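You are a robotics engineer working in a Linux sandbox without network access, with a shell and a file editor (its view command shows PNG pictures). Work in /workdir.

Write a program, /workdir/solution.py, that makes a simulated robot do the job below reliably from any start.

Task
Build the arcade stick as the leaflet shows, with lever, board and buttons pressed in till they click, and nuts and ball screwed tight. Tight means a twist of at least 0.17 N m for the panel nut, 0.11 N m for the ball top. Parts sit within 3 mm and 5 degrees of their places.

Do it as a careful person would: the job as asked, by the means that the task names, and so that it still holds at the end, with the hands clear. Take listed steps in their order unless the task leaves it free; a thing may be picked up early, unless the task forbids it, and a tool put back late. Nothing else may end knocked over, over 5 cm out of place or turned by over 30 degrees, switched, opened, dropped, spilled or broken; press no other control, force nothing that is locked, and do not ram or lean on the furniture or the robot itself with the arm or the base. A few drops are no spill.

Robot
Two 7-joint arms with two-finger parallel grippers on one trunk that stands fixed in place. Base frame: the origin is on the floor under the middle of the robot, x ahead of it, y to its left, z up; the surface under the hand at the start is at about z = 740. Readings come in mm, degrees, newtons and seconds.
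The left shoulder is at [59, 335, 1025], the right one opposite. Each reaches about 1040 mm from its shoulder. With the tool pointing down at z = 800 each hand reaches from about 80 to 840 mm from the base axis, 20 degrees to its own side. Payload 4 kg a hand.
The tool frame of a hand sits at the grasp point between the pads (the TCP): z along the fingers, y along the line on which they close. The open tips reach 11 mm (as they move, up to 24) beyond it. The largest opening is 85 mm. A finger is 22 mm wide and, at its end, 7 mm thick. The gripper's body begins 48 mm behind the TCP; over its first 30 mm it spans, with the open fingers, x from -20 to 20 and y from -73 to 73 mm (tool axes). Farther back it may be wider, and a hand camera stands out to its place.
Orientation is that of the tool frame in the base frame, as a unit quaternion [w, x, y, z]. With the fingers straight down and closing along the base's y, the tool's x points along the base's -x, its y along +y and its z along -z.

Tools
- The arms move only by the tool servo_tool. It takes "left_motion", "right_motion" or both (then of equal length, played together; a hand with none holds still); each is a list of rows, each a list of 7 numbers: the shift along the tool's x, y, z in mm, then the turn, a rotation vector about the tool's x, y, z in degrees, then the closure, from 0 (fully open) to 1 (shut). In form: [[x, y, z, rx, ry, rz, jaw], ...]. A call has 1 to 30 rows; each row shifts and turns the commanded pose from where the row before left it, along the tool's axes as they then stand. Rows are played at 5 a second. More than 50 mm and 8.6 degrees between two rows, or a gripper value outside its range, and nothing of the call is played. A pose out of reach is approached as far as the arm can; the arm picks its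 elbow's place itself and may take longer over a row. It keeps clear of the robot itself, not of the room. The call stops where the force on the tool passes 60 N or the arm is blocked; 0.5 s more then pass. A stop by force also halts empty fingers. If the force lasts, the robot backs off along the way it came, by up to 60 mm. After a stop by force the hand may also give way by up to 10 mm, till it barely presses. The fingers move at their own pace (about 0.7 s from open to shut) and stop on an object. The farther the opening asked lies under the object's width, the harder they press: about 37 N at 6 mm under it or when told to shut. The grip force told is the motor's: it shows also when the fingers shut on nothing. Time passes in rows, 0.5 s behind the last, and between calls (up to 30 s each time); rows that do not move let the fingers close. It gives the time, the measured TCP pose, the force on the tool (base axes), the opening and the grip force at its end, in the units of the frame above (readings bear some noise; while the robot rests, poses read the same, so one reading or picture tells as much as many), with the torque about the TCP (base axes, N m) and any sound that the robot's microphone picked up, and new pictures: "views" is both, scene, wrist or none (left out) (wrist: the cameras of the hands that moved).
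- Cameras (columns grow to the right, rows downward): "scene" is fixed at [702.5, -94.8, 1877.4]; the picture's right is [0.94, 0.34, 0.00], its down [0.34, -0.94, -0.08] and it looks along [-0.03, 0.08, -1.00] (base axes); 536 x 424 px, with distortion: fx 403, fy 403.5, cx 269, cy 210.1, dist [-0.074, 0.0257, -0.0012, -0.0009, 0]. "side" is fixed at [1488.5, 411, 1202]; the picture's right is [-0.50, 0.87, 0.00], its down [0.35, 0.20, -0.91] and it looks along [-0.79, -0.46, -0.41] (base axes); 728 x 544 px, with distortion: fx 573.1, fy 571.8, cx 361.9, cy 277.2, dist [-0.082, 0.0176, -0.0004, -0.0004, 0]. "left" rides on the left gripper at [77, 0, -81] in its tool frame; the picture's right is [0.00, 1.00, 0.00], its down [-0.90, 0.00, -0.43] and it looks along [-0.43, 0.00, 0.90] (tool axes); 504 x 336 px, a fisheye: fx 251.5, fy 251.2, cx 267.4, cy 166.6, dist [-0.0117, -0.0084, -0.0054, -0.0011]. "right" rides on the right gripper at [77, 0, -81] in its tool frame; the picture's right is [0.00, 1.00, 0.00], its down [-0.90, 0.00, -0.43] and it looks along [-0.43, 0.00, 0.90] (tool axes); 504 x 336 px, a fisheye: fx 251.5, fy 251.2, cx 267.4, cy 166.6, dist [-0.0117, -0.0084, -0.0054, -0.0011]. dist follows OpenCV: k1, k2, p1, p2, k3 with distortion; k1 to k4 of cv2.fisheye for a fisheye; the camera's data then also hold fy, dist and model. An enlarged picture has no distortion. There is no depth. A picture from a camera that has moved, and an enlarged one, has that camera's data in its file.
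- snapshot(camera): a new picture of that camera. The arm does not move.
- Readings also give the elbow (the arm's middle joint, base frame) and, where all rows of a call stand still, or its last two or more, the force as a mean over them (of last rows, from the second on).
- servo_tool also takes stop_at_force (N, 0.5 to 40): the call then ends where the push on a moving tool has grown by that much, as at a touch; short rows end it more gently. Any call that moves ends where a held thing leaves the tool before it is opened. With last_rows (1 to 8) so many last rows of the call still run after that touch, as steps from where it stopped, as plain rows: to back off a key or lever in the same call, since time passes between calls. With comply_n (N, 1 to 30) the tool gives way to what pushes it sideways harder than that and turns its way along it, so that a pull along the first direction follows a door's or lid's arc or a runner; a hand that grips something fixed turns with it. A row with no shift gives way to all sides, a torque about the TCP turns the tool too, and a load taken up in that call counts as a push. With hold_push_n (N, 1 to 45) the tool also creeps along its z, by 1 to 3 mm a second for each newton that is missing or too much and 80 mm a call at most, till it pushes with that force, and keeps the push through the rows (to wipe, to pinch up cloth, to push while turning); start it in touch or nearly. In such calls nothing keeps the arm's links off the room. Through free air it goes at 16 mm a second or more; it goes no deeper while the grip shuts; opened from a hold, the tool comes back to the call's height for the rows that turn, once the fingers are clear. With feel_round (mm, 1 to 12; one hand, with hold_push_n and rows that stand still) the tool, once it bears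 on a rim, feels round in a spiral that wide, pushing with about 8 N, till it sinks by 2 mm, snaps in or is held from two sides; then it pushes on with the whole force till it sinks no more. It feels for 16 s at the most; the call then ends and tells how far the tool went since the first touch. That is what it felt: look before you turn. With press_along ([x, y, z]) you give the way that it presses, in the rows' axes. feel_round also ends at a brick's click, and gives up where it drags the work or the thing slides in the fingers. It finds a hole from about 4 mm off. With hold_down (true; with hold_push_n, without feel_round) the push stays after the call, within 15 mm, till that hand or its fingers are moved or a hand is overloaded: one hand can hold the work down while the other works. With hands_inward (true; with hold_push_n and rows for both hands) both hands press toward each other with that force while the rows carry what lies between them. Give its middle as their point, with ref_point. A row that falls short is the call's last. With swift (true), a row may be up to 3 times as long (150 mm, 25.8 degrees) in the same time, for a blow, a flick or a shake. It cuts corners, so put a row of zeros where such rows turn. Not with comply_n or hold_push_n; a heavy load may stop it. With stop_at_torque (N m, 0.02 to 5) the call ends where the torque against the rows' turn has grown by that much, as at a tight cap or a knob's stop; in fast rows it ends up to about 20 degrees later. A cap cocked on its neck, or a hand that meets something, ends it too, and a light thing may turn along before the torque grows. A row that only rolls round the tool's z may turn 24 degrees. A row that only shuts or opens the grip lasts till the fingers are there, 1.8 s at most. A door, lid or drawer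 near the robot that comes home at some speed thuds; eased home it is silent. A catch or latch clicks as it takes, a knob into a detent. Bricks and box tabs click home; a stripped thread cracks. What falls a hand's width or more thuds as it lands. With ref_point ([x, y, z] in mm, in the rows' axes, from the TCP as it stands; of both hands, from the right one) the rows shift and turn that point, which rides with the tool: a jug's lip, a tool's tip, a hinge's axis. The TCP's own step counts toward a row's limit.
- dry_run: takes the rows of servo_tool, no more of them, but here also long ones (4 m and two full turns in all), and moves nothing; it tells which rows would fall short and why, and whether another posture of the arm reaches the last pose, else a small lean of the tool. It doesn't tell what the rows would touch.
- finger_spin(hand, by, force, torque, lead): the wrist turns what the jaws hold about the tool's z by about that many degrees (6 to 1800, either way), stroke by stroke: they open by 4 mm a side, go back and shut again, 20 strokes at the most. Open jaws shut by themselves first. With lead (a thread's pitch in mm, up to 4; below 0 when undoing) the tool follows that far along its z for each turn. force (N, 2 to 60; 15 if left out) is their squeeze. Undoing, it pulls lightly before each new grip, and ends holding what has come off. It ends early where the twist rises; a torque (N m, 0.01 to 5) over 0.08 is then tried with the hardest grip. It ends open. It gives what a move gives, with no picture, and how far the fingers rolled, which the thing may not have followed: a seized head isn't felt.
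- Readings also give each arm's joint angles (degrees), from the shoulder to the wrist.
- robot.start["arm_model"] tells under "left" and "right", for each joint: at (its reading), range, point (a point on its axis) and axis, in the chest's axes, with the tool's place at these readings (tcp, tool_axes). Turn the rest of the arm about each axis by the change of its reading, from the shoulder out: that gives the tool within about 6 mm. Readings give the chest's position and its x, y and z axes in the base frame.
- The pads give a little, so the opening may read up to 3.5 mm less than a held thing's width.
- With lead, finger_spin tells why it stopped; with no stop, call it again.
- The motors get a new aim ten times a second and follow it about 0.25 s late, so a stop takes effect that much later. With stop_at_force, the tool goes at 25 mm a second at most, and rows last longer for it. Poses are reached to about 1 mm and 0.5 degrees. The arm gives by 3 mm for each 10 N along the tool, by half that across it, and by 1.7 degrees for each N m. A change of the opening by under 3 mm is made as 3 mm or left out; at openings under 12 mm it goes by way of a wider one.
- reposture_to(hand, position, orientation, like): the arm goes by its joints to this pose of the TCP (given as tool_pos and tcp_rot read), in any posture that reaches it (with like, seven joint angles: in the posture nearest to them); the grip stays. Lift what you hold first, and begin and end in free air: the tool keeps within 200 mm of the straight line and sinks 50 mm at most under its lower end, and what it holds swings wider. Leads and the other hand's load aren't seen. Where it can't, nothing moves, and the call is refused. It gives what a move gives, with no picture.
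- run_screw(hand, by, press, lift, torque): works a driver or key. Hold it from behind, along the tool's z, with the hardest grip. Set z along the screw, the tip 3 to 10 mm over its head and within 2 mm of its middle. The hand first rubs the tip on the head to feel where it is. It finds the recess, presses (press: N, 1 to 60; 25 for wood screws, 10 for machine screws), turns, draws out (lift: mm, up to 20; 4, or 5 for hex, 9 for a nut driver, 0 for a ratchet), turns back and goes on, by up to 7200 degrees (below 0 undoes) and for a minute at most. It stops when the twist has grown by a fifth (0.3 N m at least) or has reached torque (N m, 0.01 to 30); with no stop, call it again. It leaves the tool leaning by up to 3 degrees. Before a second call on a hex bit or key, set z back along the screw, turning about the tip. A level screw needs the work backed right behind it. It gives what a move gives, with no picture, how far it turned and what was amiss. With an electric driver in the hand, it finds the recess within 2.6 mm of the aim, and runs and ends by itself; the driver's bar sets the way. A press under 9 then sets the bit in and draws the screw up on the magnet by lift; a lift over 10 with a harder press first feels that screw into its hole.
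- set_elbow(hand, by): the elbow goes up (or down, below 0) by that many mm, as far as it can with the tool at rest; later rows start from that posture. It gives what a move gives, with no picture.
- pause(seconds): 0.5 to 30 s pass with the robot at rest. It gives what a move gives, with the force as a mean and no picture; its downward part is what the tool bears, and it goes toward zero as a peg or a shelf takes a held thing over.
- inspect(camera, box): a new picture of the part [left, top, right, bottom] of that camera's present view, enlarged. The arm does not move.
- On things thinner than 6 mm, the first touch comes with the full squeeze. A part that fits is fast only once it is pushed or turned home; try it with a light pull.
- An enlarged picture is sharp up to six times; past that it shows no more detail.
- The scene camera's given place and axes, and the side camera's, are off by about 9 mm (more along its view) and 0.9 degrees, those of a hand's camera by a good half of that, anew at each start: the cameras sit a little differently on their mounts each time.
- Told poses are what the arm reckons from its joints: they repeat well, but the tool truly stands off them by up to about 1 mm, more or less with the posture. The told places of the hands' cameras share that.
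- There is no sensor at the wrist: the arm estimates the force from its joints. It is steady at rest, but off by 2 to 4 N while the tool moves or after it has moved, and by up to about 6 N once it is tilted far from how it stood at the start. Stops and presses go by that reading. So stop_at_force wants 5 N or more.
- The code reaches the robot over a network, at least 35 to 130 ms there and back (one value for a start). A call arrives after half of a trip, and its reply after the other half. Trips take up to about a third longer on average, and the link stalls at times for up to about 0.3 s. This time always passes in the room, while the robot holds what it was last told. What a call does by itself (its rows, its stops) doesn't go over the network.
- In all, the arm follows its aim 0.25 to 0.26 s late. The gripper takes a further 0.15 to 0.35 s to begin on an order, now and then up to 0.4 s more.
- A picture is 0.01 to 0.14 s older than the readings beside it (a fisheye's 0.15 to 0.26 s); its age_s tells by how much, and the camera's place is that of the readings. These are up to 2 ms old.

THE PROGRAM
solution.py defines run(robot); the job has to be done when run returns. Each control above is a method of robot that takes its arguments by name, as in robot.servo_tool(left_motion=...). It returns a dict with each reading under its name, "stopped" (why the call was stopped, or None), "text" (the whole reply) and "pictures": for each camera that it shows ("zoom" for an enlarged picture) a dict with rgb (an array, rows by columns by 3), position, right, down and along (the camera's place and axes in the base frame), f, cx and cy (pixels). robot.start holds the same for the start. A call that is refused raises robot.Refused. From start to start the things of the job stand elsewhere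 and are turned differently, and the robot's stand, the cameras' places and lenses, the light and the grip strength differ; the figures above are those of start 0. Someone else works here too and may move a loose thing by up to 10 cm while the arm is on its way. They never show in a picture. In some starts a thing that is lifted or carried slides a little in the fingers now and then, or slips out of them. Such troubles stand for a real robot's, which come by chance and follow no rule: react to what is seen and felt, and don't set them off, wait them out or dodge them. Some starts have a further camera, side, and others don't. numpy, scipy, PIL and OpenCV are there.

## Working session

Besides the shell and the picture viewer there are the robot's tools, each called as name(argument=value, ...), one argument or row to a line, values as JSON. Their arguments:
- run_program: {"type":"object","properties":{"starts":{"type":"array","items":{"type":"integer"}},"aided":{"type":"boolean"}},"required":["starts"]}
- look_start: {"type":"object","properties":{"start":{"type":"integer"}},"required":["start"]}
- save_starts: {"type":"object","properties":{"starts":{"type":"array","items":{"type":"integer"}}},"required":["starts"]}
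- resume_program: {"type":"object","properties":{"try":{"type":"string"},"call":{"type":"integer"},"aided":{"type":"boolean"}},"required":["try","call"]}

Start 0 reads:
t: 0.0
left_tool_pos: [481.1, 251.8, 1040.5]
left_tcp_rot: [-0.001, 0.001, 1.0, 0.0]
left_ft_force: [0.2, -0.1, -0.2]
left_torque: [0.0, -0.03, 0.04]
left_width: 85.2
left_grip_force: 0.2
left_joint angles: [-11.4, 20.0, -30.8, 86.2, 10.3, 76.8, 159.9]
left_elbow: [197.1, 364.0, 1420.9]
right_tool_pos: [421.1, -184.6, 1079.1]
right_tcp_rot: [0.001, 0.0, 1.0, 0.0]
right_ft_force: [-0.3, 0.0, 0.0]
right_torque: [0.03, -0.05, 0.0]
right_width: 85.2
right_grip_force: 0.0
right_joint angles: [-15.4, 16.5, -49.6, 87.1, 12.7, 82.1, 145.1]
right_elbow: [168.2, -367.9, 1430.1]
chest position: [-0.0, -0.0, 1024.7]
chest axes: [[1.0, -0.0004, 0.0], [0.0004, 1.0, 0.0], [0.0, 0.0, 1.0]]
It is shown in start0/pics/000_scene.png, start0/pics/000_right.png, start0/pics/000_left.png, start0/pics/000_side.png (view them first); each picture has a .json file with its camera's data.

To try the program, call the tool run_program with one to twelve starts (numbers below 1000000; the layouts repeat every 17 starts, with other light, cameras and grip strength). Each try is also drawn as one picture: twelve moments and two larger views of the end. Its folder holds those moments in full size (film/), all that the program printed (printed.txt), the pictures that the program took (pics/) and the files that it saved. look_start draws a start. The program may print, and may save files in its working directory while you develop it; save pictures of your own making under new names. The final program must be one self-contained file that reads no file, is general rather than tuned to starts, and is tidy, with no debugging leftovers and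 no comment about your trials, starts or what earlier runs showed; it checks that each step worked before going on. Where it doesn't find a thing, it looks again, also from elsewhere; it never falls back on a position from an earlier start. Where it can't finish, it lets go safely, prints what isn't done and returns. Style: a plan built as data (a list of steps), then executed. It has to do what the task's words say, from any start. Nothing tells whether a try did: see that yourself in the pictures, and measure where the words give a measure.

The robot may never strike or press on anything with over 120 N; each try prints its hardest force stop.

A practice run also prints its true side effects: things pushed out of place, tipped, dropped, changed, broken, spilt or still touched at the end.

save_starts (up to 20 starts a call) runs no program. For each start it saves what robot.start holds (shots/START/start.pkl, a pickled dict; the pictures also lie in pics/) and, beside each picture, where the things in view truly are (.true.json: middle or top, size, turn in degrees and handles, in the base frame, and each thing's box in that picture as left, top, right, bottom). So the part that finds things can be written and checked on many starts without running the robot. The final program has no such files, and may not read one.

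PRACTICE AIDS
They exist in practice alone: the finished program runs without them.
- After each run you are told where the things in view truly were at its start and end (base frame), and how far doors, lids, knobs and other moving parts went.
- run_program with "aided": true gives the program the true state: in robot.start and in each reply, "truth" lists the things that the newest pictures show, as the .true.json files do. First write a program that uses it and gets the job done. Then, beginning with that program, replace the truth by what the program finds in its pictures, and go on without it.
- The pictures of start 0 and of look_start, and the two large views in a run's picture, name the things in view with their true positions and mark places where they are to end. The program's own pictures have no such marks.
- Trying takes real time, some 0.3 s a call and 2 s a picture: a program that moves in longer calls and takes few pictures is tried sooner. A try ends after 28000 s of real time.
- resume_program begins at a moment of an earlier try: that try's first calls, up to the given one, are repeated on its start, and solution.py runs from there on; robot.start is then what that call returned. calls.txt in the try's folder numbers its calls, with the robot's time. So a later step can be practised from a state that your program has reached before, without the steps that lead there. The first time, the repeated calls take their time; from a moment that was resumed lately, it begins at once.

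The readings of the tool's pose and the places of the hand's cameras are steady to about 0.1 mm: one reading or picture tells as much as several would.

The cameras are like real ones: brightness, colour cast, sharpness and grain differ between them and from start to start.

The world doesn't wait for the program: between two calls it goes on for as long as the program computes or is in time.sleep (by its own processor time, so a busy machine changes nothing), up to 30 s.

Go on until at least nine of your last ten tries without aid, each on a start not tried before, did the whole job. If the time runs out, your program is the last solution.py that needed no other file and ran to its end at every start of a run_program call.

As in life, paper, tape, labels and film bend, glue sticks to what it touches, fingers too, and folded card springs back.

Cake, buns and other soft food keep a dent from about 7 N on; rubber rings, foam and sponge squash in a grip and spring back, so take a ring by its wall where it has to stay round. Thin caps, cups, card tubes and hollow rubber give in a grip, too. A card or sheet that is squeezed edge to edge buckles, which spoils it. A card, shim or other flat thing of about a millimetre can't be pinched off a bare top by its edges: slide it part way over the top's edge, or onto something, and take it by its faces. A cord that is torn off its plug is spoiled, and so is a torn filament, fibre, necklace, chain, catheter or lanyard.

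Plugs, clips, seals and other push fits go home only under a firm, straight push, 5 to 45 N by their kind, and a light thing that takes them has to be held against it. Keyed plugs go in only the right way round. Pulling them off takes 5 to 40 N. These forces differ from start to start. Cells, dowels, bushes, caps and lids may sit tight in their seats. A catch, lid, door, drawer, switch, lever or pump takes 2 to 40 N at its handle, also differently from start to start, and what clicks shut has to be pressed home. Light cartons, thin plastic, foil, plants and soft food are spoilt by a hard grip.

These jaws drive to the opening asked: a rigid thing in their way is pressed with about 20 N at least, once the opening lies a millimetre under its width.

```bash
cd /workdir; ls -laR . | head -50; cat start0/pics/*.json; nproc; free -g; python3 -V
```

```text
.:
total 16
drwxr-xr-x  4 agent agent 4096 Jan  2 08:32 .
drwxr-xr-x 22 root  root  4096 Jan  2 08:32 ..
drwxr-xr-x  2 agent agent 4096 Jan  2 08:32 pics
drwxr-xr-x  3 agent agent 4096 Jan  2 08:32 start0

./pics:
total 8
drwxr-xr-x 2 agent agent 4096 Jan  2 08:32 .
drwxr-xr-x 4 agent agent 4096 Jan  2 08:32 ..

./start0:
total 12
drwxr-xr-x 3 agent agent 4096 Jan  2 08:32 .
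drwxr-xr-x 4 agent agent 4096 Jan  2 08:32 ..
drwxr-xr-x 2 agent agent 4096 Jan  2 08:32 pics

./start0/pics:
total 1552
drwxr-xr-x 2 agent agent   4096 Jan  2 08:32 .
drwxr-xr-x 3 agent agent   4096 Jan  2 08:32 ..
-rw-r--r-- 1 agent agent    274 Jan  1  1970 000_left.json
-rw-r--r-- 1 agent agent 302681 Jan  1  1970 000_left.png
-rw-r--r-- 1 agent agent    274 Jan  1  1970 000_right.json
-rw-r--r-- 1 agent agent 296840 Jan  1  1970 000_right.png
-rw-r--r-- 1 agent agent    272 Jan  1  1970 000_scene.json
-rw-r--r-- 1 agent agent 408960 Jan  1  1970 000_scene.png
-rw-r--r-- 1 agent agent    275 Jan  1  1970 000_side.json
-rw-r--r-- 1 agent agent 551885 Jan  1  1970 000_side.png
{"position": [403.6, 251.4, 1123.1], "right": [0.0019, 1.0, -0.0011], "down": [0.9033, -0.0012, 0.4289], "along": [0.4289, -0.0018, -0.9033], "f": 251.5, "cx": 267.4, "cy": 166.6, "fy": 251.2, "dist": [-0.0117, -0.0084, -0.0054, -0.0011], "model": "fisheye", "age_s": 0.201}{"position": [343.4, -183.8, 1158.6], "right": [0.0008, 1.0, -0.001], "down": [0.9015, -0.0003, 0.4328], "along": [0.4328, -0.0013, -0.9015], "f": 251.5, "cx": 267.4, "cy": 166.6, "fy": 251.2, "dist": [-0.0117, -0.0084, -0.0054, -0.0011], "model": "fisheye", "age_s": 0.178}{"position": [702.5, -94.8, 1877.4], "right": [0.9408, 0.3389, 0.0], "down": [0.3378, -0.9376, -0.0819], "along": [-0.0277, 0.077, -0.9966], "f": 403.0, "cx": 269.0, "cy": 210.1, "fy": 403.5, "dist": [-0.074, 0.0257, -0.0012, -0.0009, 0], "model": "radial", "age_s": 0.03}{"position": [1488.5, 411.0, 1202.0], "right": [-0.4999, 0.8661, 0.0], "down": [0.3548, 0.2048, -0.9123], "along": [-0.7901, -0.456, -0.4096], "f": 573.1, "cx": 361.9, "cy": 277.2, "fy": 571.8, "dist": [-0.082, 0.0176, -0.0004, -0.0004, 0], "model": "radial", "age_s": 0.017}2
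               total        used        free      shared  buff/cache   available
Mem:               3           0           3           0           0           3
Swap:              0           0           0
Python 3.13.15
```

View /workdir/start0/pics/000_scene.png

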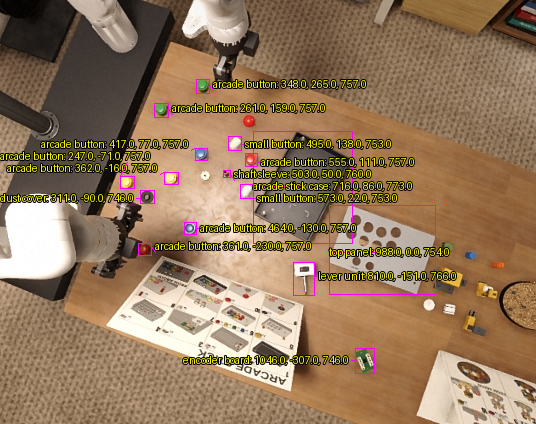

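View /workdir/start0/pics/000_side.png

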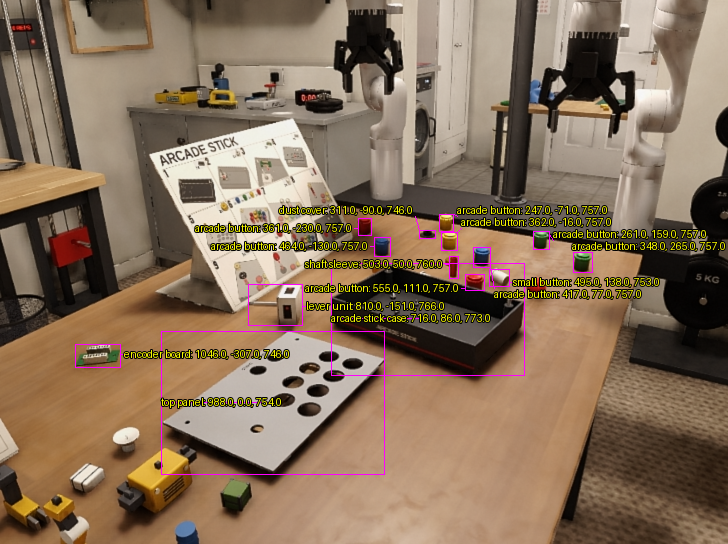

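View /workdir/start0/pics/000_left.png

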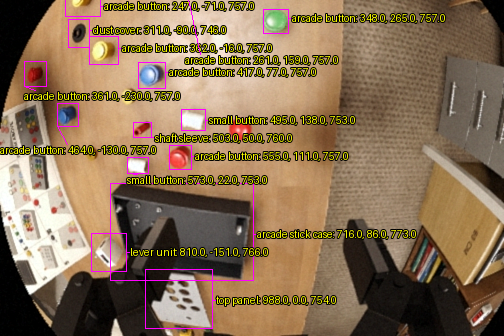

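View /workdir/start0/pics/000_right.png

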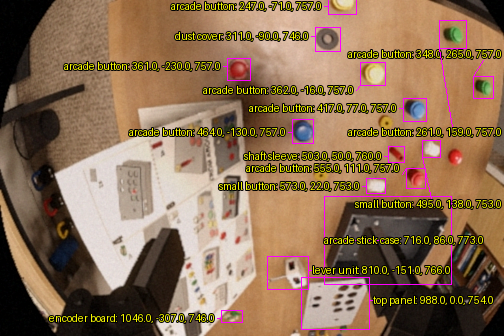

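save_starts(
  starts=[0,1,2,3,4,5,6,7,8,9,10,11,12,13,14,15,16],
)

```text
shots/0: start.pkl, pics/000_scene.true.json, pics/000_right.true.json, pics/000_left.true.json, pics/000_side.true.json
shots/1: start.pkl, pics/000_scene.true.json, pics/000_right.true.json, pics/000_left.true.json, pics/000_side.true.json
shots/2: start.pkl, pics/000_scene.true.json, pics/000_right.true.json, pics/000_left.true.json, pics/000_side.true.json
shots/3: start.pkl, pics/000_scene.true.json, pics/000_right.true.json, pics/000_left.true.json, pics/000_side.true.json
shots/4: start.pkl, pics/000_scene.true.json, pics/000_right.true.json, pics/000_left.true.json, pics/000_side.true.json
shots/5: start.pkl, pics/000_scene.true.json, pics/000_right.true.json, pics/000_left.true.json, pics/000_side.true.json
shots/6: start.pkl, pics/000_scene.true.json, pics/000_right.true.json, pics/000_left.true.json, pics/000_side.true.json
shots/7: start.pkl, pics/000_scene.true.json, pics/000_right.true.json, pics/000_left.true.json, pics/000_side.true.json
shots/8: start.pkl, pics/000_scene.true.json, pics/000_right.true.json, pics/000_left.true.json, pics/000_side.true.json
shots/9: start.pkl, pics/000_scene.true.json, pics/000_right.true.json, pics/000_left.true.json, pics/000_side.true.json
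shots/10: start.pkl, pics/000_scene.true.json, pics/000_right.true.json, pics/000_left.true.json, pics/000_side.true.json
shots/11: start.pkl, pics/000_scene.true.json, pics/000_right.true.json, pics/000_left.true.json, pics/000_side.true.json
shots/12: start.pkl, pics/000_scene.true.json, pics/000_right.true.json, pics/000_left.true.json, pics/000_side.true.json
shots/13: start.pkl, pics/000_scene.true.json, pics/000_right.true.json, pics/000_left.true.json, pics/000_side.true.json
shots/14: start.pkl, pics/000_scene.true.json, pics/000_right.true.json, pics/000_left.true.json, pics/000_side.true.json
shots/15: start.pkl, pics/000_scene.true.json, pics/000_right.true.json, pics/000_left.true.json, pics/000_side.true.json
shots/16: start.pkl, pics/000_scene.true.json, pics/000_right.true.json, pics/000_left.true.json, pics/000_side.true.json
```

```bash
cd /workdir; ls -R shots/0; cat shots/0/pics/000_scene.true.json; echo; python3 -c "
import pickle
d=pickle.load(open('shots/0/start.pkl','rb'))
for k,v in d.items():
    if k=='pictures':
        for c,p in v.items(): print(c,{a:(b.shape if hasattr(b,'shape') else b) for a,b in p.items()})
    else: print(k,v)
"; pip list 2>/dev/null
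```

```text
shots/0:
pics
start.pkl

shots/0/pics:
000_left.json
000_left.png
000_left.true.json
000_right.json
000_right.png
000_right.true.json
000_scene.json
000_scene.png
000_scene.true.json
000_side.json
000_side.png
000_side.true.json
{"time_s": 0.0, "things": [{"name": "arcade stick case", "centre": [716.0, 86.0, 773.0], "size": [260.0, 170.0, 66.0], "yaw": 82.0, "tilt": 0, "foot_top_z": [740.0, 806.0], "box": [253, 131, 352, 243]}, {"name": "top panel", "centre": [988.0, 0.0, 754.0], "size": [260.0, 170.0, 4.0], "yaw": -180.0, "tilt": 0, "foot_top_z": [752.0, 756.0], "box": [329, 205, 435, 294]}, {"name": "shaft sleeve", "centre": [503.0, 50.0, 760.0], "size": [14.0, 14.0, 41.0], "yaw": -108.0, "tilt": 0, "foot_top_z": [740.0, 781.0], "box": [223, 170, 230, 177]}, {"name": "dust cover", "centre": [311.0, -90.0, 746.0], "size": [38.0, 38.0, 12.0], "yaw": 42.0, "tilt": 0, "foot_top_z": [740.0, 751.0], "box": [140, 190, 154, 203]}, {"name": "lever unit", "centre": [810.0, -151.0, 766.0], "size": [52.0, 52.0, 88.0], "yaw": 115.0, "tilt": 90, "foot_top_z": [740.0, 792.0], "box": [293, 262, 314, 295]}, {"name": "encoder board", "centre": [1046.0, -307.0, 746.0], "size": [60.0, 34.0, 13.0], "yaw": 132.0, "tilt": 0, "foot_top_z": [740.0, 753.0], "box": [355, 348, 374, 373]}, {"name": "arcade button", "centre": [361.0, -230.0, 757.0], "size": [34.0, 34.0, 34.0], "yaw": 89.0, "tilt": 0, "foot_top_z": [740.0, 774.0], "box": [138, 243, 151, 255]}, {"name": "arcade button", "centre": [555.0, 111.0, 757.0], "size": [34.0, 34.0, 34.0], "yaw": 160.0, "tilt": 0, "foot_top_z": [740.0, 774.0], "box": [245, 153, 257, 166]}, {"name": "arcade button", "centre": [362.0, -16.0, 757.0], "size": [34.0, 34.0, 34.0], "yaw": 12.0, "tilt": 0, "foot_top_z": [740.0, 774.0], "box": [164, 172, 178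, 184]}, {"name": "arcade button", "centre": [247.0, -71.0, 757.0], "size": [34.0, 34.0, 34.0], "yaw": -68.0, "tilt": 0, "foot_top_z": [740.0, 774.0], "box": [120, 176, 134, 188]}, {"name": "arcade button", "centre": [348.0, 265.0, 757.0], "size": [34.0, 34.0, 34.0], "yaw": -119.0, "tilt": 0, "foot_top_z": [740.0, 774.0], "box": [196, 79, 209, 93]}, {"name": "arcade button", "centre": [261.0, 159.0, 757.0], "size": [34.0, 34.0, 34.0], "yaw": -170.0, "tilt": 0, "foot_top_z": [740.0, 774.0], "box": [154, 103, 168, 117]}, {"name": "arcade button", "centre": [417.0, 77.0, 757.0], "size": [34.0, 34.0, 34.0], "yaw": -134.0, "tilt": 0, "foot_top_z": [740.0, 774.0], "box": [195, 148, 207, 160]}, {"name": "arcade button", "centre": [464.0, -130.0, 757.0], "size": [34.0, 34.0, 34.0], "yaw": -101.0, "tilt": 0, "foot_top_z": [740.0, 774.0], "box": [184, 222, 196, 234]}, {"name": "small button", "centre": [495.0, 138.0, 753.0], "size": [28.0, 28.0, 34.0], "yaw": 71.0, "tilt": 85, "foot_top_z": [738.0, 768.0], "box": [228, 136, 241, 150]}, {"name": "small button", "centre": [573.0, 22.0, 753.0], "size": [28.0, 28.0, 34.0], "yaw": 77.0, "tilt": 85, "foot_top_z": [738.0, 768.0], "box": [240, 184, 253, 198]}]}
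stopped None
text t: 0.0
left_tool_pos: [481.1, 251.8, 1040.5]
left_tcp_rot: [-0.001, 0.001, 1.0, 0.0]
left_ft_force: [0.2, -0.1, -0.2]
left_torque: [0.0, -0.03, 0.04]
left_width: 85.2
left_grip_force: 0.2
left_joint angles: [-11.4, 20.0, -30.8, 86.2, 10.3, 76.8, 159.9]
left_elbow: [197.1, 364.0, 1420.9]
right_tool_pos: [421.1, -184.6, 1079.1]
right_tcp_rot: [0.001, 0.0, 1.0, 0.0]
right_ft_force: [-0.3, 0.0, 0.0]
right_torque: [0.03, -0.05, 0.0]
right_width: 85.2
right_grip_force: 0.0
right_joint angles: [-15.4, 16.5, -49.6, 87.1, 12.7, 82.1, 145.1]
right_elbow: [168.2, -367.9, 1430.1]
chest position: [-0.0, -0.0, 1024.7]
chest axes: [[1.0, -0.0004, 0.0], [0.0004, 1.0, 0.0], [0.0, 0.0, 1.0]]
t 0.0
left_tool_pos [481.1, 251.8, 1040.5]
left_tcp_rot [-0.001, 0.001, 1.0, 0.0]
left_ft_force [0.2, -0.1, -0.2]
left_torque [0.0, -0.03, 0.04]
left_width 85.2
left_grip_force 0.2
left_joint angles [-11.4, 20.0, -30.8, 86.2, 10.3, 76.8, 159.9]
left_elbow [197.1, 364.0, 1420.9]
right_tool_pos [421.1, -184.6, 1079.1]
right_tcp_rot [0.001, 0.0, 1.0, 0.0]
right_ft_force [-0.3, 0.0, 0.0]
right_torque [0.03, -0.05, 0.0]
right_width 85.2
right_grip_force 0.0
right_joint angles [-15.4, 16.5, -49.6, 87.1, 12.7, 82.1, 145.1]
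right_elbow [168.2, -367.9, 1430.1]
chest position [-0.0, -0.0, 1024.7]
chest axes [[1.0, -0.0004, 0.0], [0.0004, 1.0, 0.0], [0.0, 0.0, 1.0]]
scene {'position': (3,), 'right': (3,), 'down': (3,), 'along': (3,), 'f': 403.0, 'cx': 269.0, 'cy': 210.1, 'fy': 403.5, 'dist': (5,), 'model': 'radial', 'age_s': 0.03, 'rgb': (424, 536, 3)}
right {'position': (3,), 'right': (3,), 'down': (3,), 'along': (3,), 'f': 251.5, 'cx': 267.4, 'cy': 166.6, 'fy': 251.2, 'dist': (4,), 'model': 'fisheye', 'age_s': 0.178, 'rgb': (336, 504, 3)}
left {'position': (3,), 'right': (3,), 'down': (3,), 'along': (3,), 'f': 251.5, 'cx': 267.4, 'cy': 166.6, 'fy': 251.2, 'dist': (4,), 'model': 'fisheye', 'age_s': 0.201, 'rgb': (336, 504, 3)}
side {'position': (3,), 'right': (3,), 'down': (3,), 'along': (3,), 'f': 573.1, 'cx': 361.9, 'cy': 277.2, 'fy': 571.8, 'dist': (5,), 'model': 'radial', 'age_s': 0.017, 'rgb': (544, 728, 3)}
arm_model {'left': {'at': [-11.45, 19.98, -30.78, 86.2, 10.29, 76.77, 159.9], 'range': [[-175.0, 175.0], [-126.0, 126.0], [-175.0, 175.0], [2.0, 145.0], [-175.0, 175.0], [-117.0, 117.0], [-175.0, 175.0]], 'point': [[60.0, 330.0, -128.4], [58.9, 335.3, 0.0], [128.1, 355.8, 197.7], [196.6, 364.1, 396.6], [385.1, 288.1, 349.6], [481.7, 252.3, 325.2], [481.3, 252.1, 157.7]], 'axis': [[0.0, 0.0, -1.0], [-0.1985, 0.9801, 0.0], [0.3348, 0.0678, 0.9398], [0.3008, 0.9375, -0.1748], [0.9132, -0.336, -0.2306], [0.3451, 0.9386, -0.001], [-0.0021, -0.0003, -1.0]], 'slides': [False, False, False, False, False, False, False], 'tcp': [481.0, 252.0, 15.7], 'tool_axes': [[-1.0, 0.0015, 0.0021], [0.0015, 1.0, -0.0003], [-0.0021, -0.0003, -1.0]]}, 'right': {'at': [-15.35, 16.49, -49.64, 87.13, 12.68, 82.12, 145.15], 'range': [[-175.0, 175.0], [-126.0, 126.0], [-175.0, 175.0], [2.0, 145.0], [-175.0, 175.0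], [-117.0, 117.0], [-175.0, 175.0]], 'point': [[60.0, -330.0, -128.4], [58.6, -335.2, 0.0], [114.5, -357.1, 201.7], [168.6, -367.7, 404.8], [334.8, -244.6, 377.9], [420.8, -184.5, 363.6], [421.0, -184.4, 196.1]], 'axis': [[0.0, 0.0, 1.0], [0.2648, 0.9643, 0.0], [-0.2737, 0.0751, -0.9589], [-0.5331, 0.818, 0.2162], [-0.8133, -0.5659, 0.1356], [-0.5713, 0.8208, -0.0013], [-0.0019, 0.0002, 1.0]], 'slides': [False, False, False, False, False, False, False], 'tcp': [421.3, -184.4, 54.1], 'tool_axes': [[-1.0, 0.0002, -0.0019], [0.0002, 1.0, -0.0002], [0.0019, -0.0002, -1.0]]}}
```

```bash
cd /workdir; grep -v "arcade button" all.txt | sed 's/\.0//g' | tail -n +121 | cut -c1-90; mkdir -p tmp; python3 -c "
import pickle,cv2,numpy as np
ims=[pickle.load(open(f'shots/{s}/start.pkl','rb'))['pictures']['scene']['rgb'] for s in range(17)]
for k in range(2):
    l=ims[k*9:k*9+9]
    while len(l)<9: l.append(np.zeros_like(l[0]))
    M=np.vstack([np.hstack(l[i*3:i*3+3]) for i in range(3)])
    cv2.imwrite(f'tmp/scenes{k}.png',M[...,::-1])
"
```

```text
   encoder board [818, -142, 746] [60, 34, 13] 2 0 [740, 753] 
   lever unit [967, -178, 766] [52, 52, 88] 62 90 [740, 792] 
   shaft sleeve [487, -156, 760] [14, 14, 41] -82 0 [740, 781] 
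   small button [316, -145, 753] [28, 28, 34] -102 85 [738, 768] 
   small button [731, -144, 753] [28, 28, 34] -46 85 [738, 768] 
   top panel [989, 51, 754] [260, 170, 4] -173 0 [752, 756] 
== 14 ['scene', 'right', 'left', 'side'] [496.9, 219.4, 1020.8] [471.4, -270.3, 1077.6] [-
   arcade stick case [670, 58, 773] [260, 170, 66] 177 0 [740, 806] 
   dust cover [313, 159, 746] [38, 38, 12] -126 0 [740, 751] 
   encoder board [985, -148, 746] [60, 34, 13] -60 0 [740, 753] 
   lever unit [1060, -278, 766] [52, 52, 88] 134 90 [740, 792] 
   shaft sleeve [300, 0, 760] [14, 14, 41] 1 0 [740, 781] 
   small button [682, -87, 753] [28, 28, 34] -73 85 [738, 768] 
   small button [788, -106, 753] [28, 28, 34] -165 85 [738, 768] 
   top panel [981, 22, 754] [260, 170, 4] -166 0 [752, 756] 
== 15 ['scene', 'right', 'left', 'side'] [460.4, 352.2, 1058.2] [449.7, -93.7, 1050.3] [0.
   arcade stick case [670, 95, 773] [260, 170, 66] 180 0 [740, 806] 
   dust cover [491, 199, 746] [38, 38, 12] 22 0 [740, 751] 
   encoder board [1004, 19, 746] [60, 34, 13] 9 0 [740, 753] 
   lever unit [866, -32, 766] [52, 52, 88] 37 90 [740, 792] 
   shaft sleeve [297, -48, 760] [14, 14, 41] 50 0 [740, 781] 
   small button [396, 155, 753] [28, 28, 34] 99 85 [738, 768] 
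   small button [715, 225, 753] [28, 28, 34] -138 85 [738, 768] 
   top panel [981, 162, 754] [260, 170, 4] 170 0 [752, 756] 
== 16 ['scene', 'right', 'left', 'side'] [452, 84.7, 1091.7] [520.6, -327.8, 1004.4] [0.3,
   arcade stick case [648, -48, 773] [260, 170, 66] 178 0 [740, 806] 
   dust cover [311, 36, 746] [38, 38, 12] 136 0 [740, 751] 
   encoder board [543, -188, 746] [60, 34, 13] 104 0 [740, 753] 
   lever unit [970, -353, 766] [52, 52, 88] 69 90 [740, 792] 
   shaft sleeve [611, -182, 760] [14, 14, 41] 28 0 [740, 781] 
   small button [464, -95, 753] [28, 28, 34] -55 85 [738, 768] 
   small button [783, -191, 753] [28, 28, 34] -24 85 [738, 768] 
   top panel [974, -136, 754] [260, 170, 4] -173 0 [752, 756] 
```

View /workdir/tmp/scenes0.png

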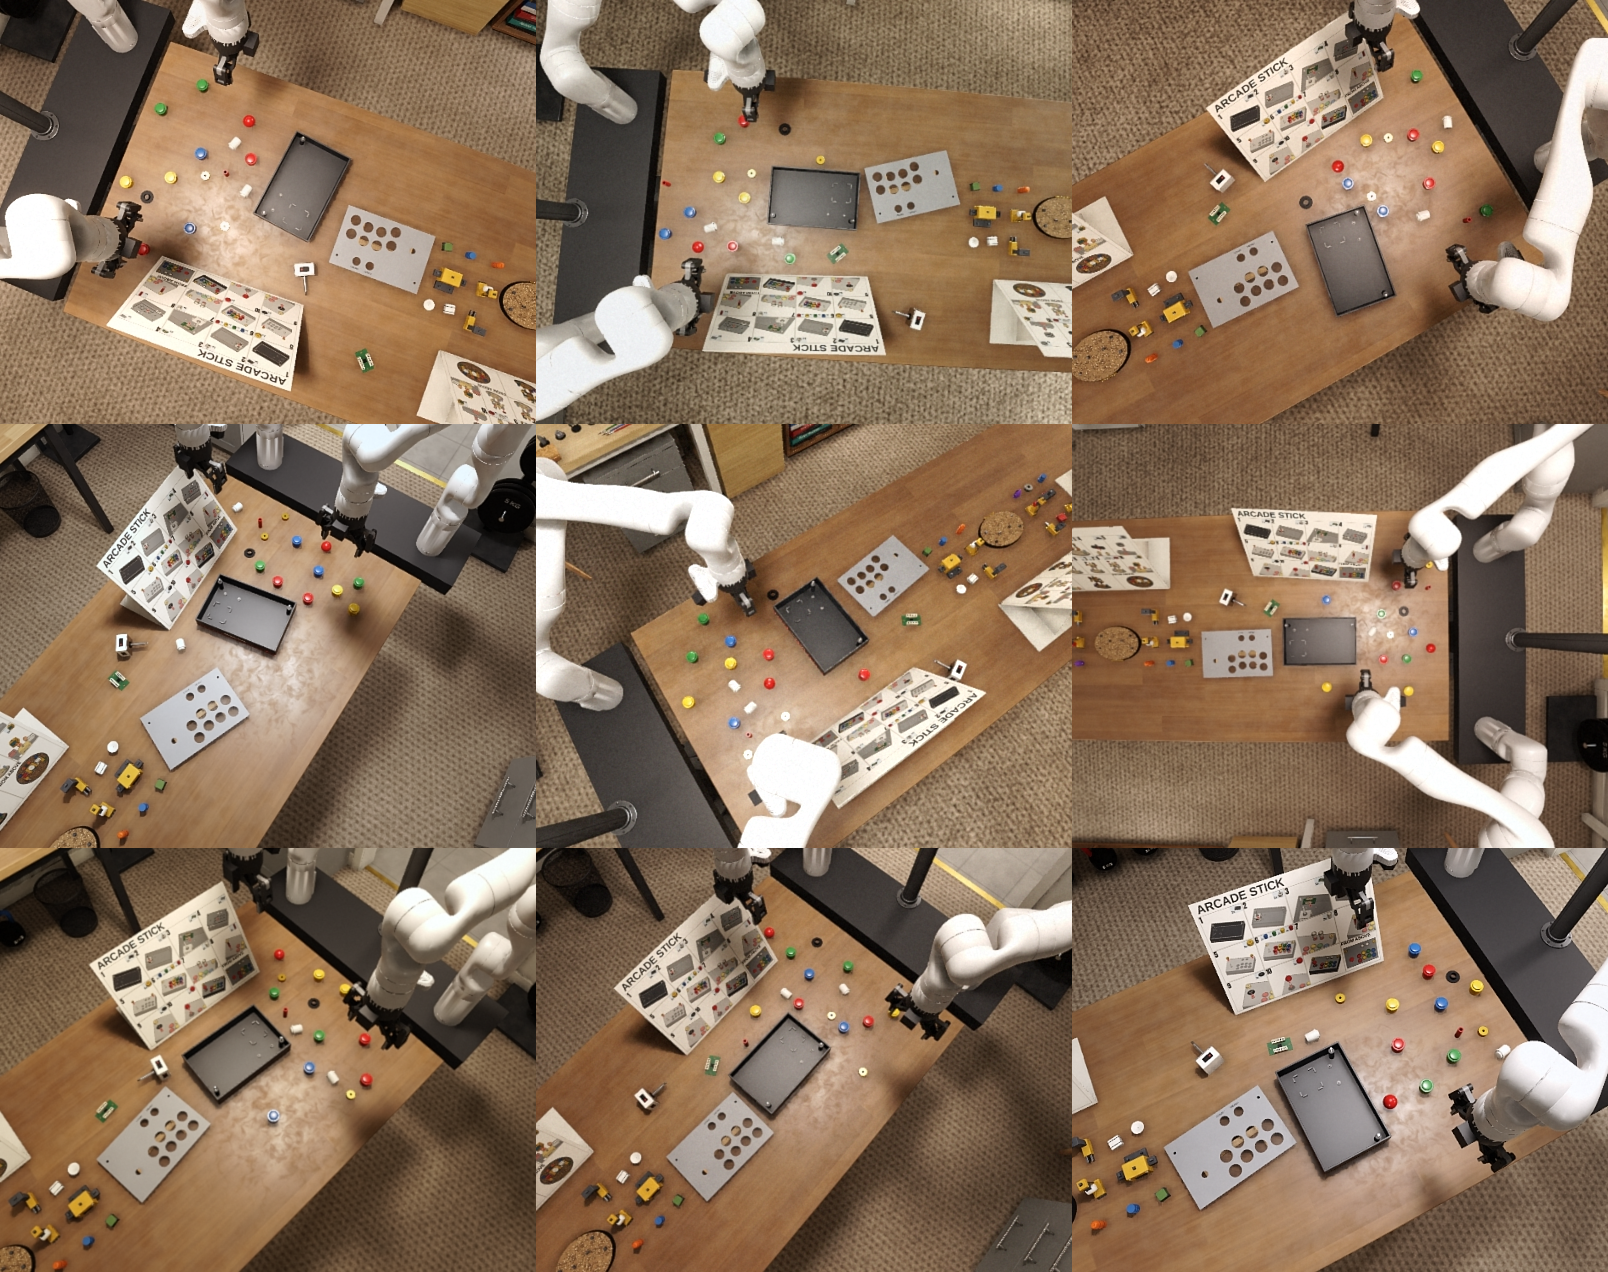

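View /workdir/tmp/scenes1.png

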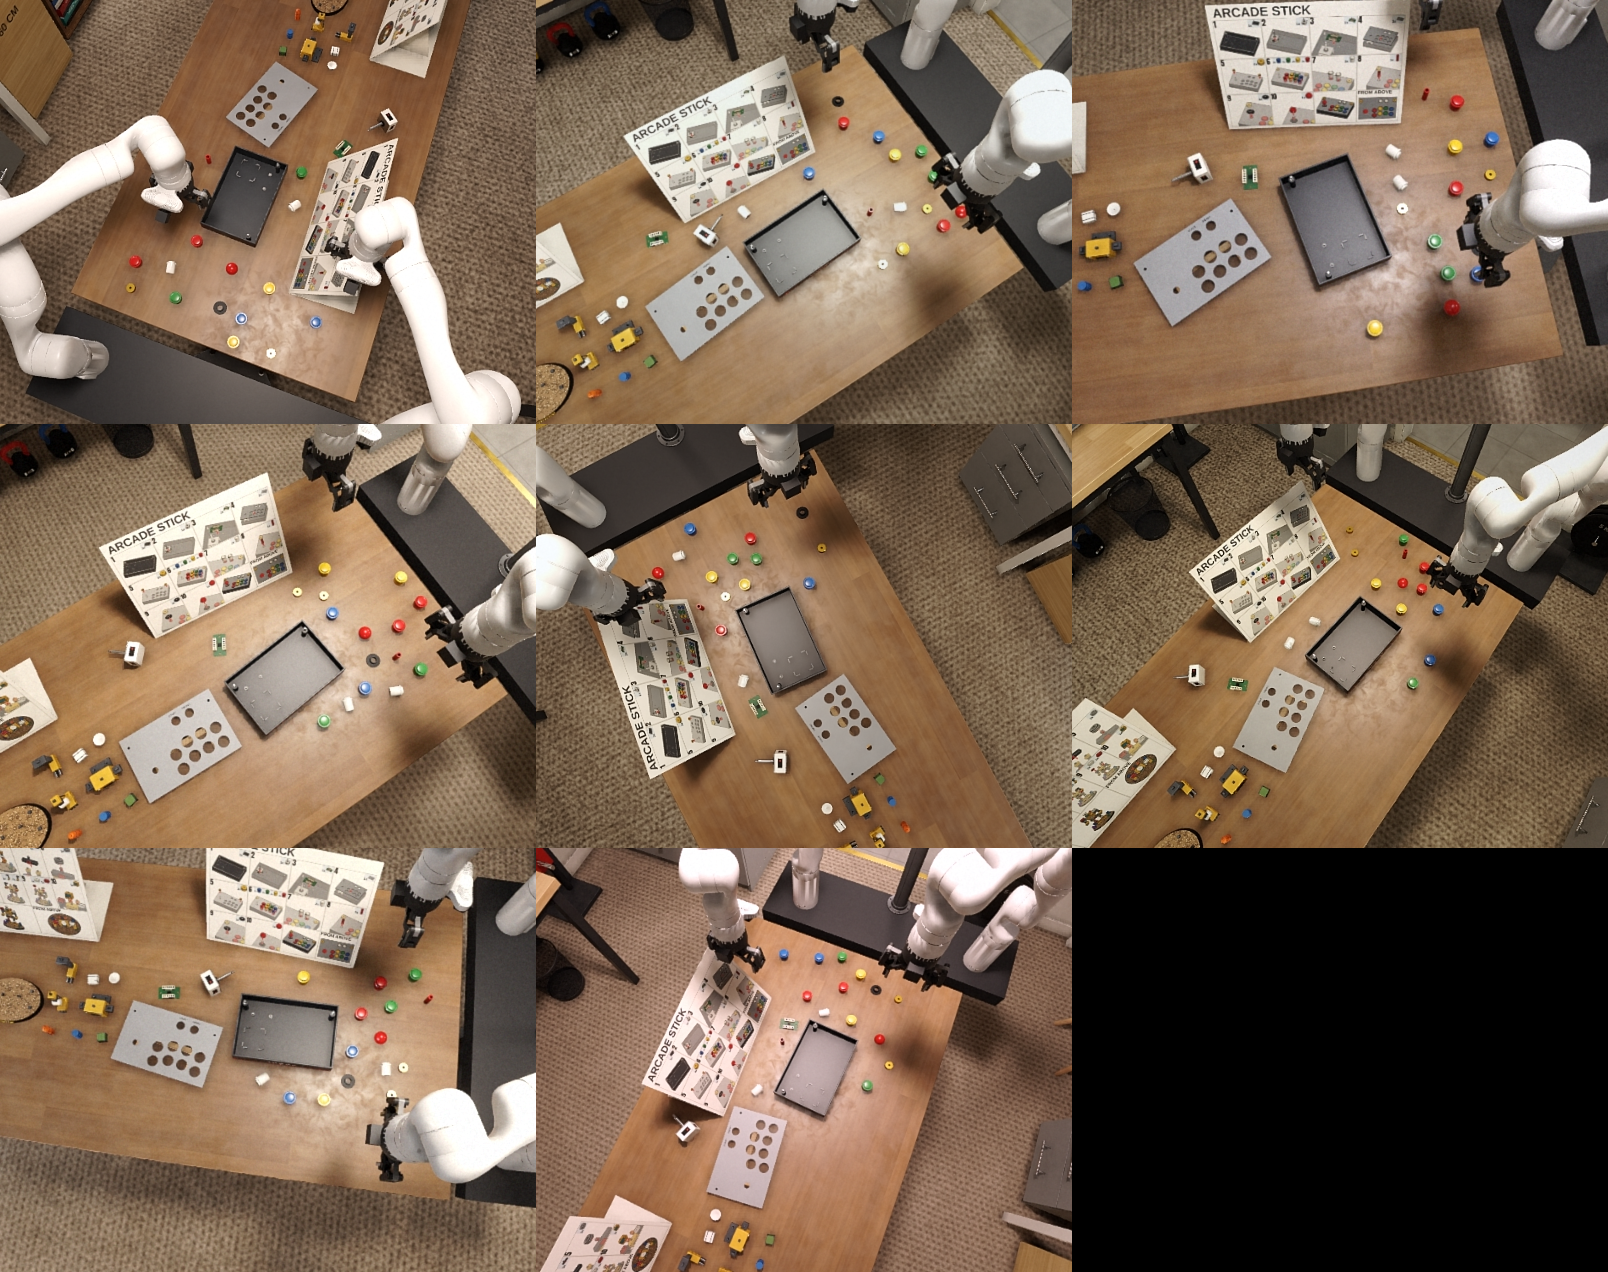

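```bash
cd /workdir; cat > solution.py <<'EOF'
import numpy as np, cv2
def run(robot):
    def z(cam, box, name):
        r = robot.inspect(camera=cam, box=box)
        p = r['pictures']['zoom']
        print(name, {k:(v.shape if k=='rgb' else v) for k,v in p.items()})
        print(r['text'])
        cv2.imwrite(name+'.png', p['rgb'][...,::-1])
    z('scene',[125,0,345,135],'all')
    for i in range(2):
        for j in range(2):
            z('scene',[135+i*95,10+j*55,245+i*95,75+j*55],f'q{i}{j}')
EOF
```

```text
(no output)
```

run_program(
  starts=[11],
)

```text
start 11: the program ran to its end; ended at 1 s after 5 calls; force stops 0; side effects: none; picture: runs/002_start11/film.png
truly, at the start (base frame, mm): arcade stick case middle [708.0, 97.0, 773.0], turned -77.0 degrees; top panel middle [1013.0, 147.0, 754.0], turned -152.0 degrees; shaft sleeve middle [439.0, -189.0, 760.0], turned -68.0 degrees; dust cover middle [387.0, 206.0, 746.0], turned -82.0 degrees; lever unit middle [1028.0, -59.0, 766.0], turned -163.0 degrees; encoder board middle [890.0, -39.0, 746.0], turned 87.0 degrees; arcade button middle [367.0, -156.0, 757.0], turned 178.0 degrees; arcade button middle [417.0, 63.0, 757.0], turned -13.0 degrees; arcade button middle [397.0, -39.0, 757.0], turned 117.0 degrees; arcade button middle [656.0, 348.0, 757.0], turned 162.0 degrees; arcade button middle [476.0, 255.0, 757.0], turned 5.0 degrees; arcade button middle [491.0, 180.0, 757.0], turned 150.0 degrees; arcade button middle [304.0, -48.0, 757.0], turned -93.0 degrees; arcade button middle [409.0, 266.0, 757.0], turned 10.0 degrees; small button middle [543.0, -51.0, 753.0], turned -47.0 degrees; small button middle [542.0, 30.0, 753.0], turned -61.0 degrees
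truly, at the end (base frame, mm): arcade stick case middle [708.0, 97.0, 773.0], turned -77.0 degrees; top panel middle [1013.0, 147.0, 754.0], turned -152.0 degrees; shaft sleeve middle [439.0, -189.0, 760.0], turned -68.0 degrees; dust cover middle [387.0, 206.0, 746.0], turned -82.0 degrees; lever unit middle [1028.0, -59.0, 766.0], turned -163.0 degrees; encoder board middle [890.0, -39.0, 746.0], turned 87.0 degrees; arcade button middle [367.0, -156.0, 757.0], turned 178.0 degrees; arcade button middle [417.0, 63.0, 757.0], turned -13.0 degrees; arcade button middle [397.0, -39.0, 757.0], turned 117.0 degrees; arcade button middle [656.0, 348.0, 757.0], turned 162.0 degrees; arcade button middle [476.0, 255.0, 757.0], turned 5.0 degrees; arcade button middle [491.0, 180.0, 757.0], turned 150.0 degrees; arcade button middle [304.0, -48.0, 757.0], turned -93.0 degrees; arcade button middle [409.0, 266.0, 757.0], turned 10.0 degrees; small button middle [543.0, -51.0, 753.0], turned -47.0 degrees; small button middle [542.0, 30.0, 753.0], turned -61.0 degrees
all {'position': array([ 752.8,  387.6, 1826.9]), 'right': array([-0.9868,  0.1622,  0.    ]), 'down': array([ 0.1551,  0.9434, -0.2931]), 'along': array([-0.0475, -0.2892, -0.9561]), 'f': 1154.0, 'cx': 350.9, 'cy': 536.5, 'age_s': 0.079, 'rgb': (421, 536, 3)}
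2.40 times; it has an f, cx and cy of its own
q00 {'position': array([ 752.8,  387.6, 1826.9]), 'right': array([-0.9868,  0.1622,  0.    ]), 'down': array([ 0.1551,  0.9434, -0.2931]), 'along': array([-0.0475, -0.2892, -0.9561]), 'f': 2305.4, 'cx': 651.2, 'cy': 1020.5, 'age_s': 0.045, 'rgb': (421, 536, 3)}
4.79 times; it has an f, cx and cy of its own
q01 {'position': array([ 752.8,  387.6, 1826.9]), 'right': array([-0.9868,  0.1622,  0.    ]), 'down': array([ 0.1551,  0.9434, -0.2931]), 'along': array([-0.0475, -0.2892, -0.9561]), 'f': 2317.7, 'cx': 651.4, 'cy': 755.6, 'age_s': 0.088, 'rgb': (421, 536, 3)}
4.81 times; it has an f, cx and cy of its own
q10 {'position': array([ 752.8,  387.6, 1826.9]), 'right': array([-0.9868,  0.1622,  0.    ]), 'down': array([ 0.1551,  0.9434, -0.2931]), 'along': array([-0.0475, -0.2892, -0.9561]), 'f': 2317.7, 'cx': 189.3, 'cy': 1023.9, 'age_s': 0.055, 'rgb': (421, 536, 3)}
4.81 times; it has an f, cx and cy of its own
q11 {'position': array([ 752.8,  387.6, 1826.9]), 'right': array([-0.9868,  0.1622,  0.    ]), 'down': array([ 0.1551,  0.9434, -0.2931]), 'along': array([-0.0475, -0.2892, -0.9561]), 'f': 2330.2, 'cx': 189.5, 'cy': 757.6, 'age_s': 0.088, 'rgb': (421, 536, 3)}
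4.84 times; it has an f, cx and cy of its own
```

```bash
cd /workdir; ls -R runs/002_start11; cd runs/002_start11; python3 -c "
import cv2,numpy as np
a=[[cv2.imread(f'q{i}{j}.png') for i in range(2)] for j in range(2)]
M=np.vstack([np.hstack(r) for r in a])
cv2.imwrite('/workdir/tmp/leaf.png',cv2.resize(M,None,fx=1.5,fy=1.5,interpolation=cv2.INTER_CUBIC))"
```

```text
runs/002_start11:
all.png
calls.txt
film
film.png
pics
printed.txt
q00.png
q01.png
q10.png
q11.png
solution.py

runs/002_start11/film:
00_0s.png
01_0s.png
02_0s.png
03_0s.png
04_0s.png
05_0s.png
06_1s.png
07_1s.png
08_1s.png
09_1s.png
10_1s.png
11_1s.png

runs/002_start11/pics:
000_left.json
000_left.png
000_right.json
000_right.png
000_scene.json
000_scene.png
000_side.json
000_side.png
001_zoom.json
001_zoom.png
002_zoom.json
002_zoom.png
003_zoom.json
003_zoom.png
004_zoom.json
004_zoom.png
005_zoom.json
005_zoom.png
```

View /workdir/tmp/leaf.png

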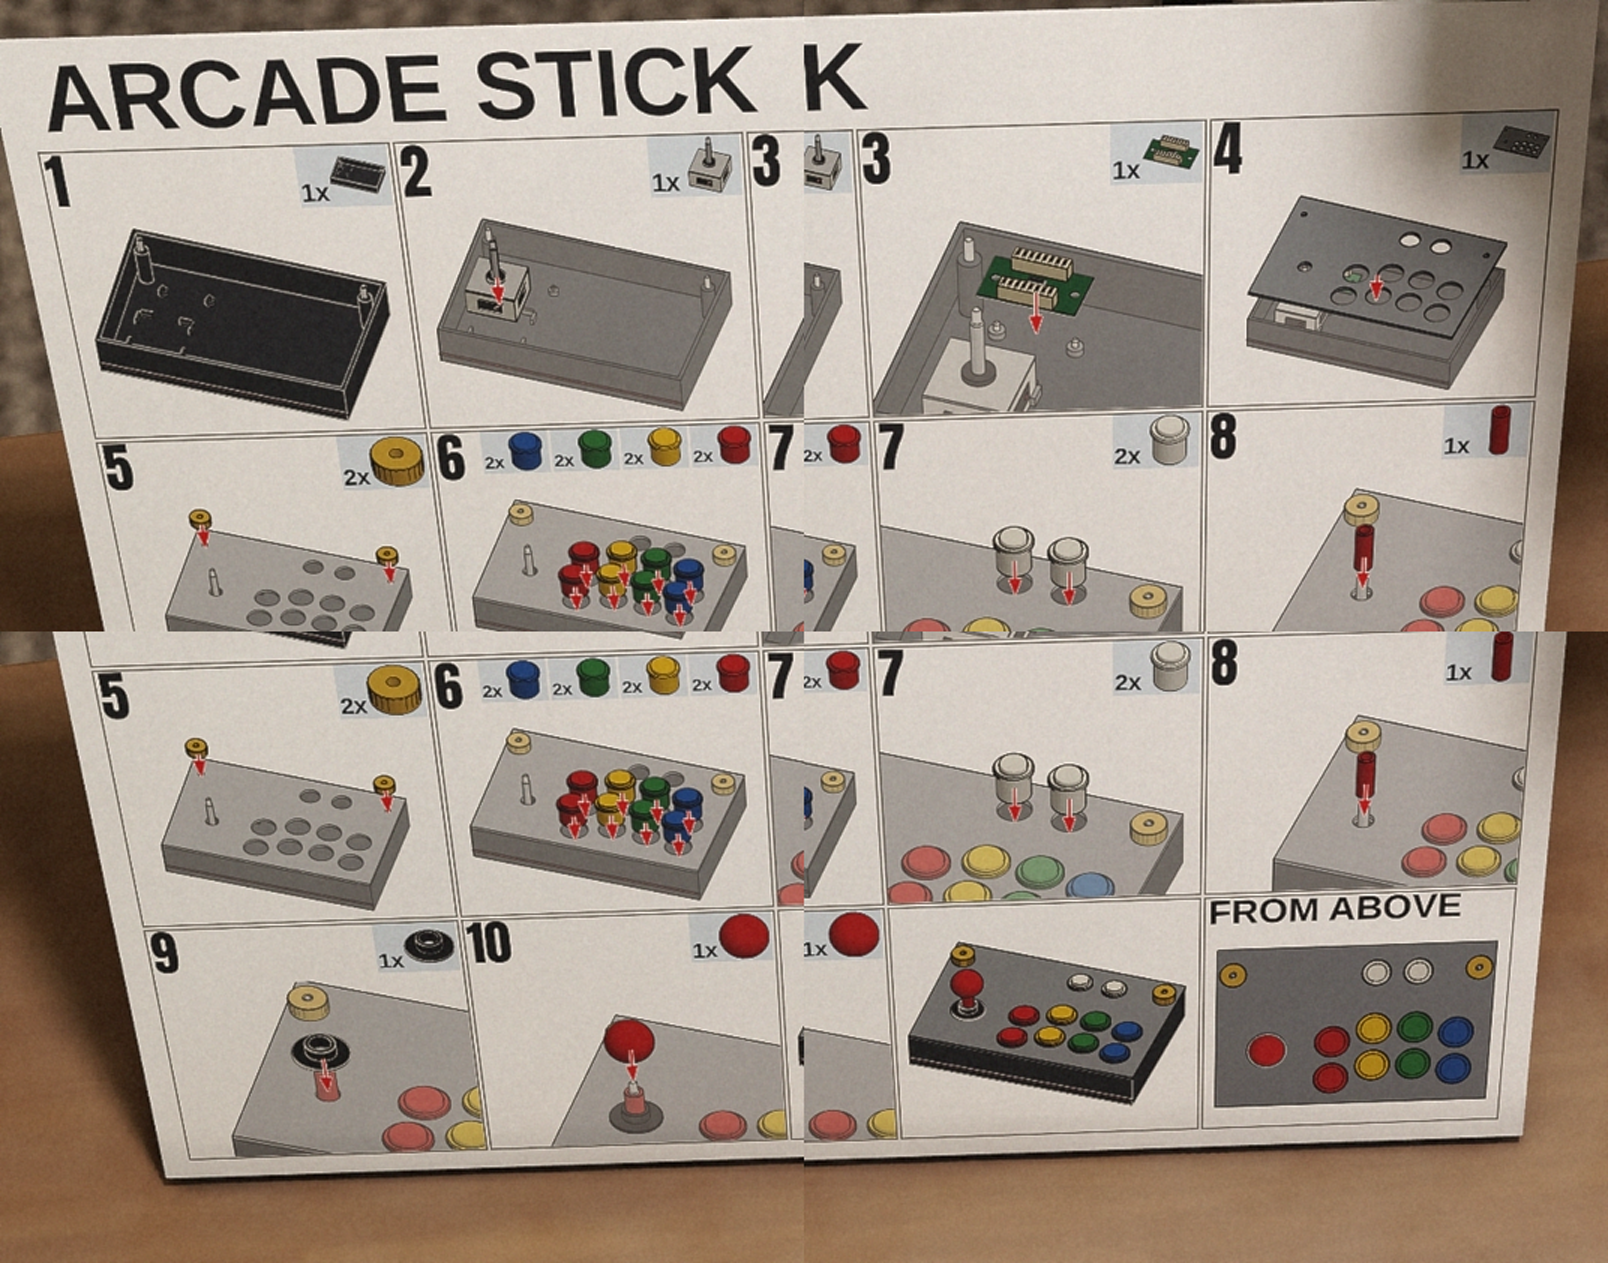

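```bash
cd /workdir; cat > solution.py <<'EOF'
import numpy as np, cv2
def run(robot):
    tr = robot.start['truth']
    print(type(tr), tr)
    def z(cam, P, half, name):
        c = robot.start['pictures'][cam]
        d = np.array(P)-c['position']
        zc = d@c['along']
        x, y = d@c['right']/zc, d@c['down']/zc
        k = 1+c['dist'][0]*(x*x+y*y)+c['dist'][1]*(x*x+y*y)**2
        u = c['cx']+c['f']*x*k; v = c['cy']+c['f']*y*k
        h = half*c['f']/zc
        r = robot.inspect(camera=cam, box=[int(u-h),int(v-h*.78),int(u+h),int(v+h*.78)])
        p = r['pictures']['zoom']
        cv2.imwrite(name+'.png', p['rgb'][...,::-1])
    for cam in ('scene','side'):
        for nm,P,h in [('case',[708,97,773],190),('panel',[1013,147,754],190),('lever',[1028,-59,766],90),('board',[890,-39,746],80),('small',[543,-10,753],90),('cover',[420,230,750],110),('sleeve',[400,-170,760],100),('nut',[530,100,750],100)]:
            try: z(cam,P,h,cam+'_'+nm)
            except Exception as e: print(cam,nm,e)
EOF
```

```text
(no output)
```

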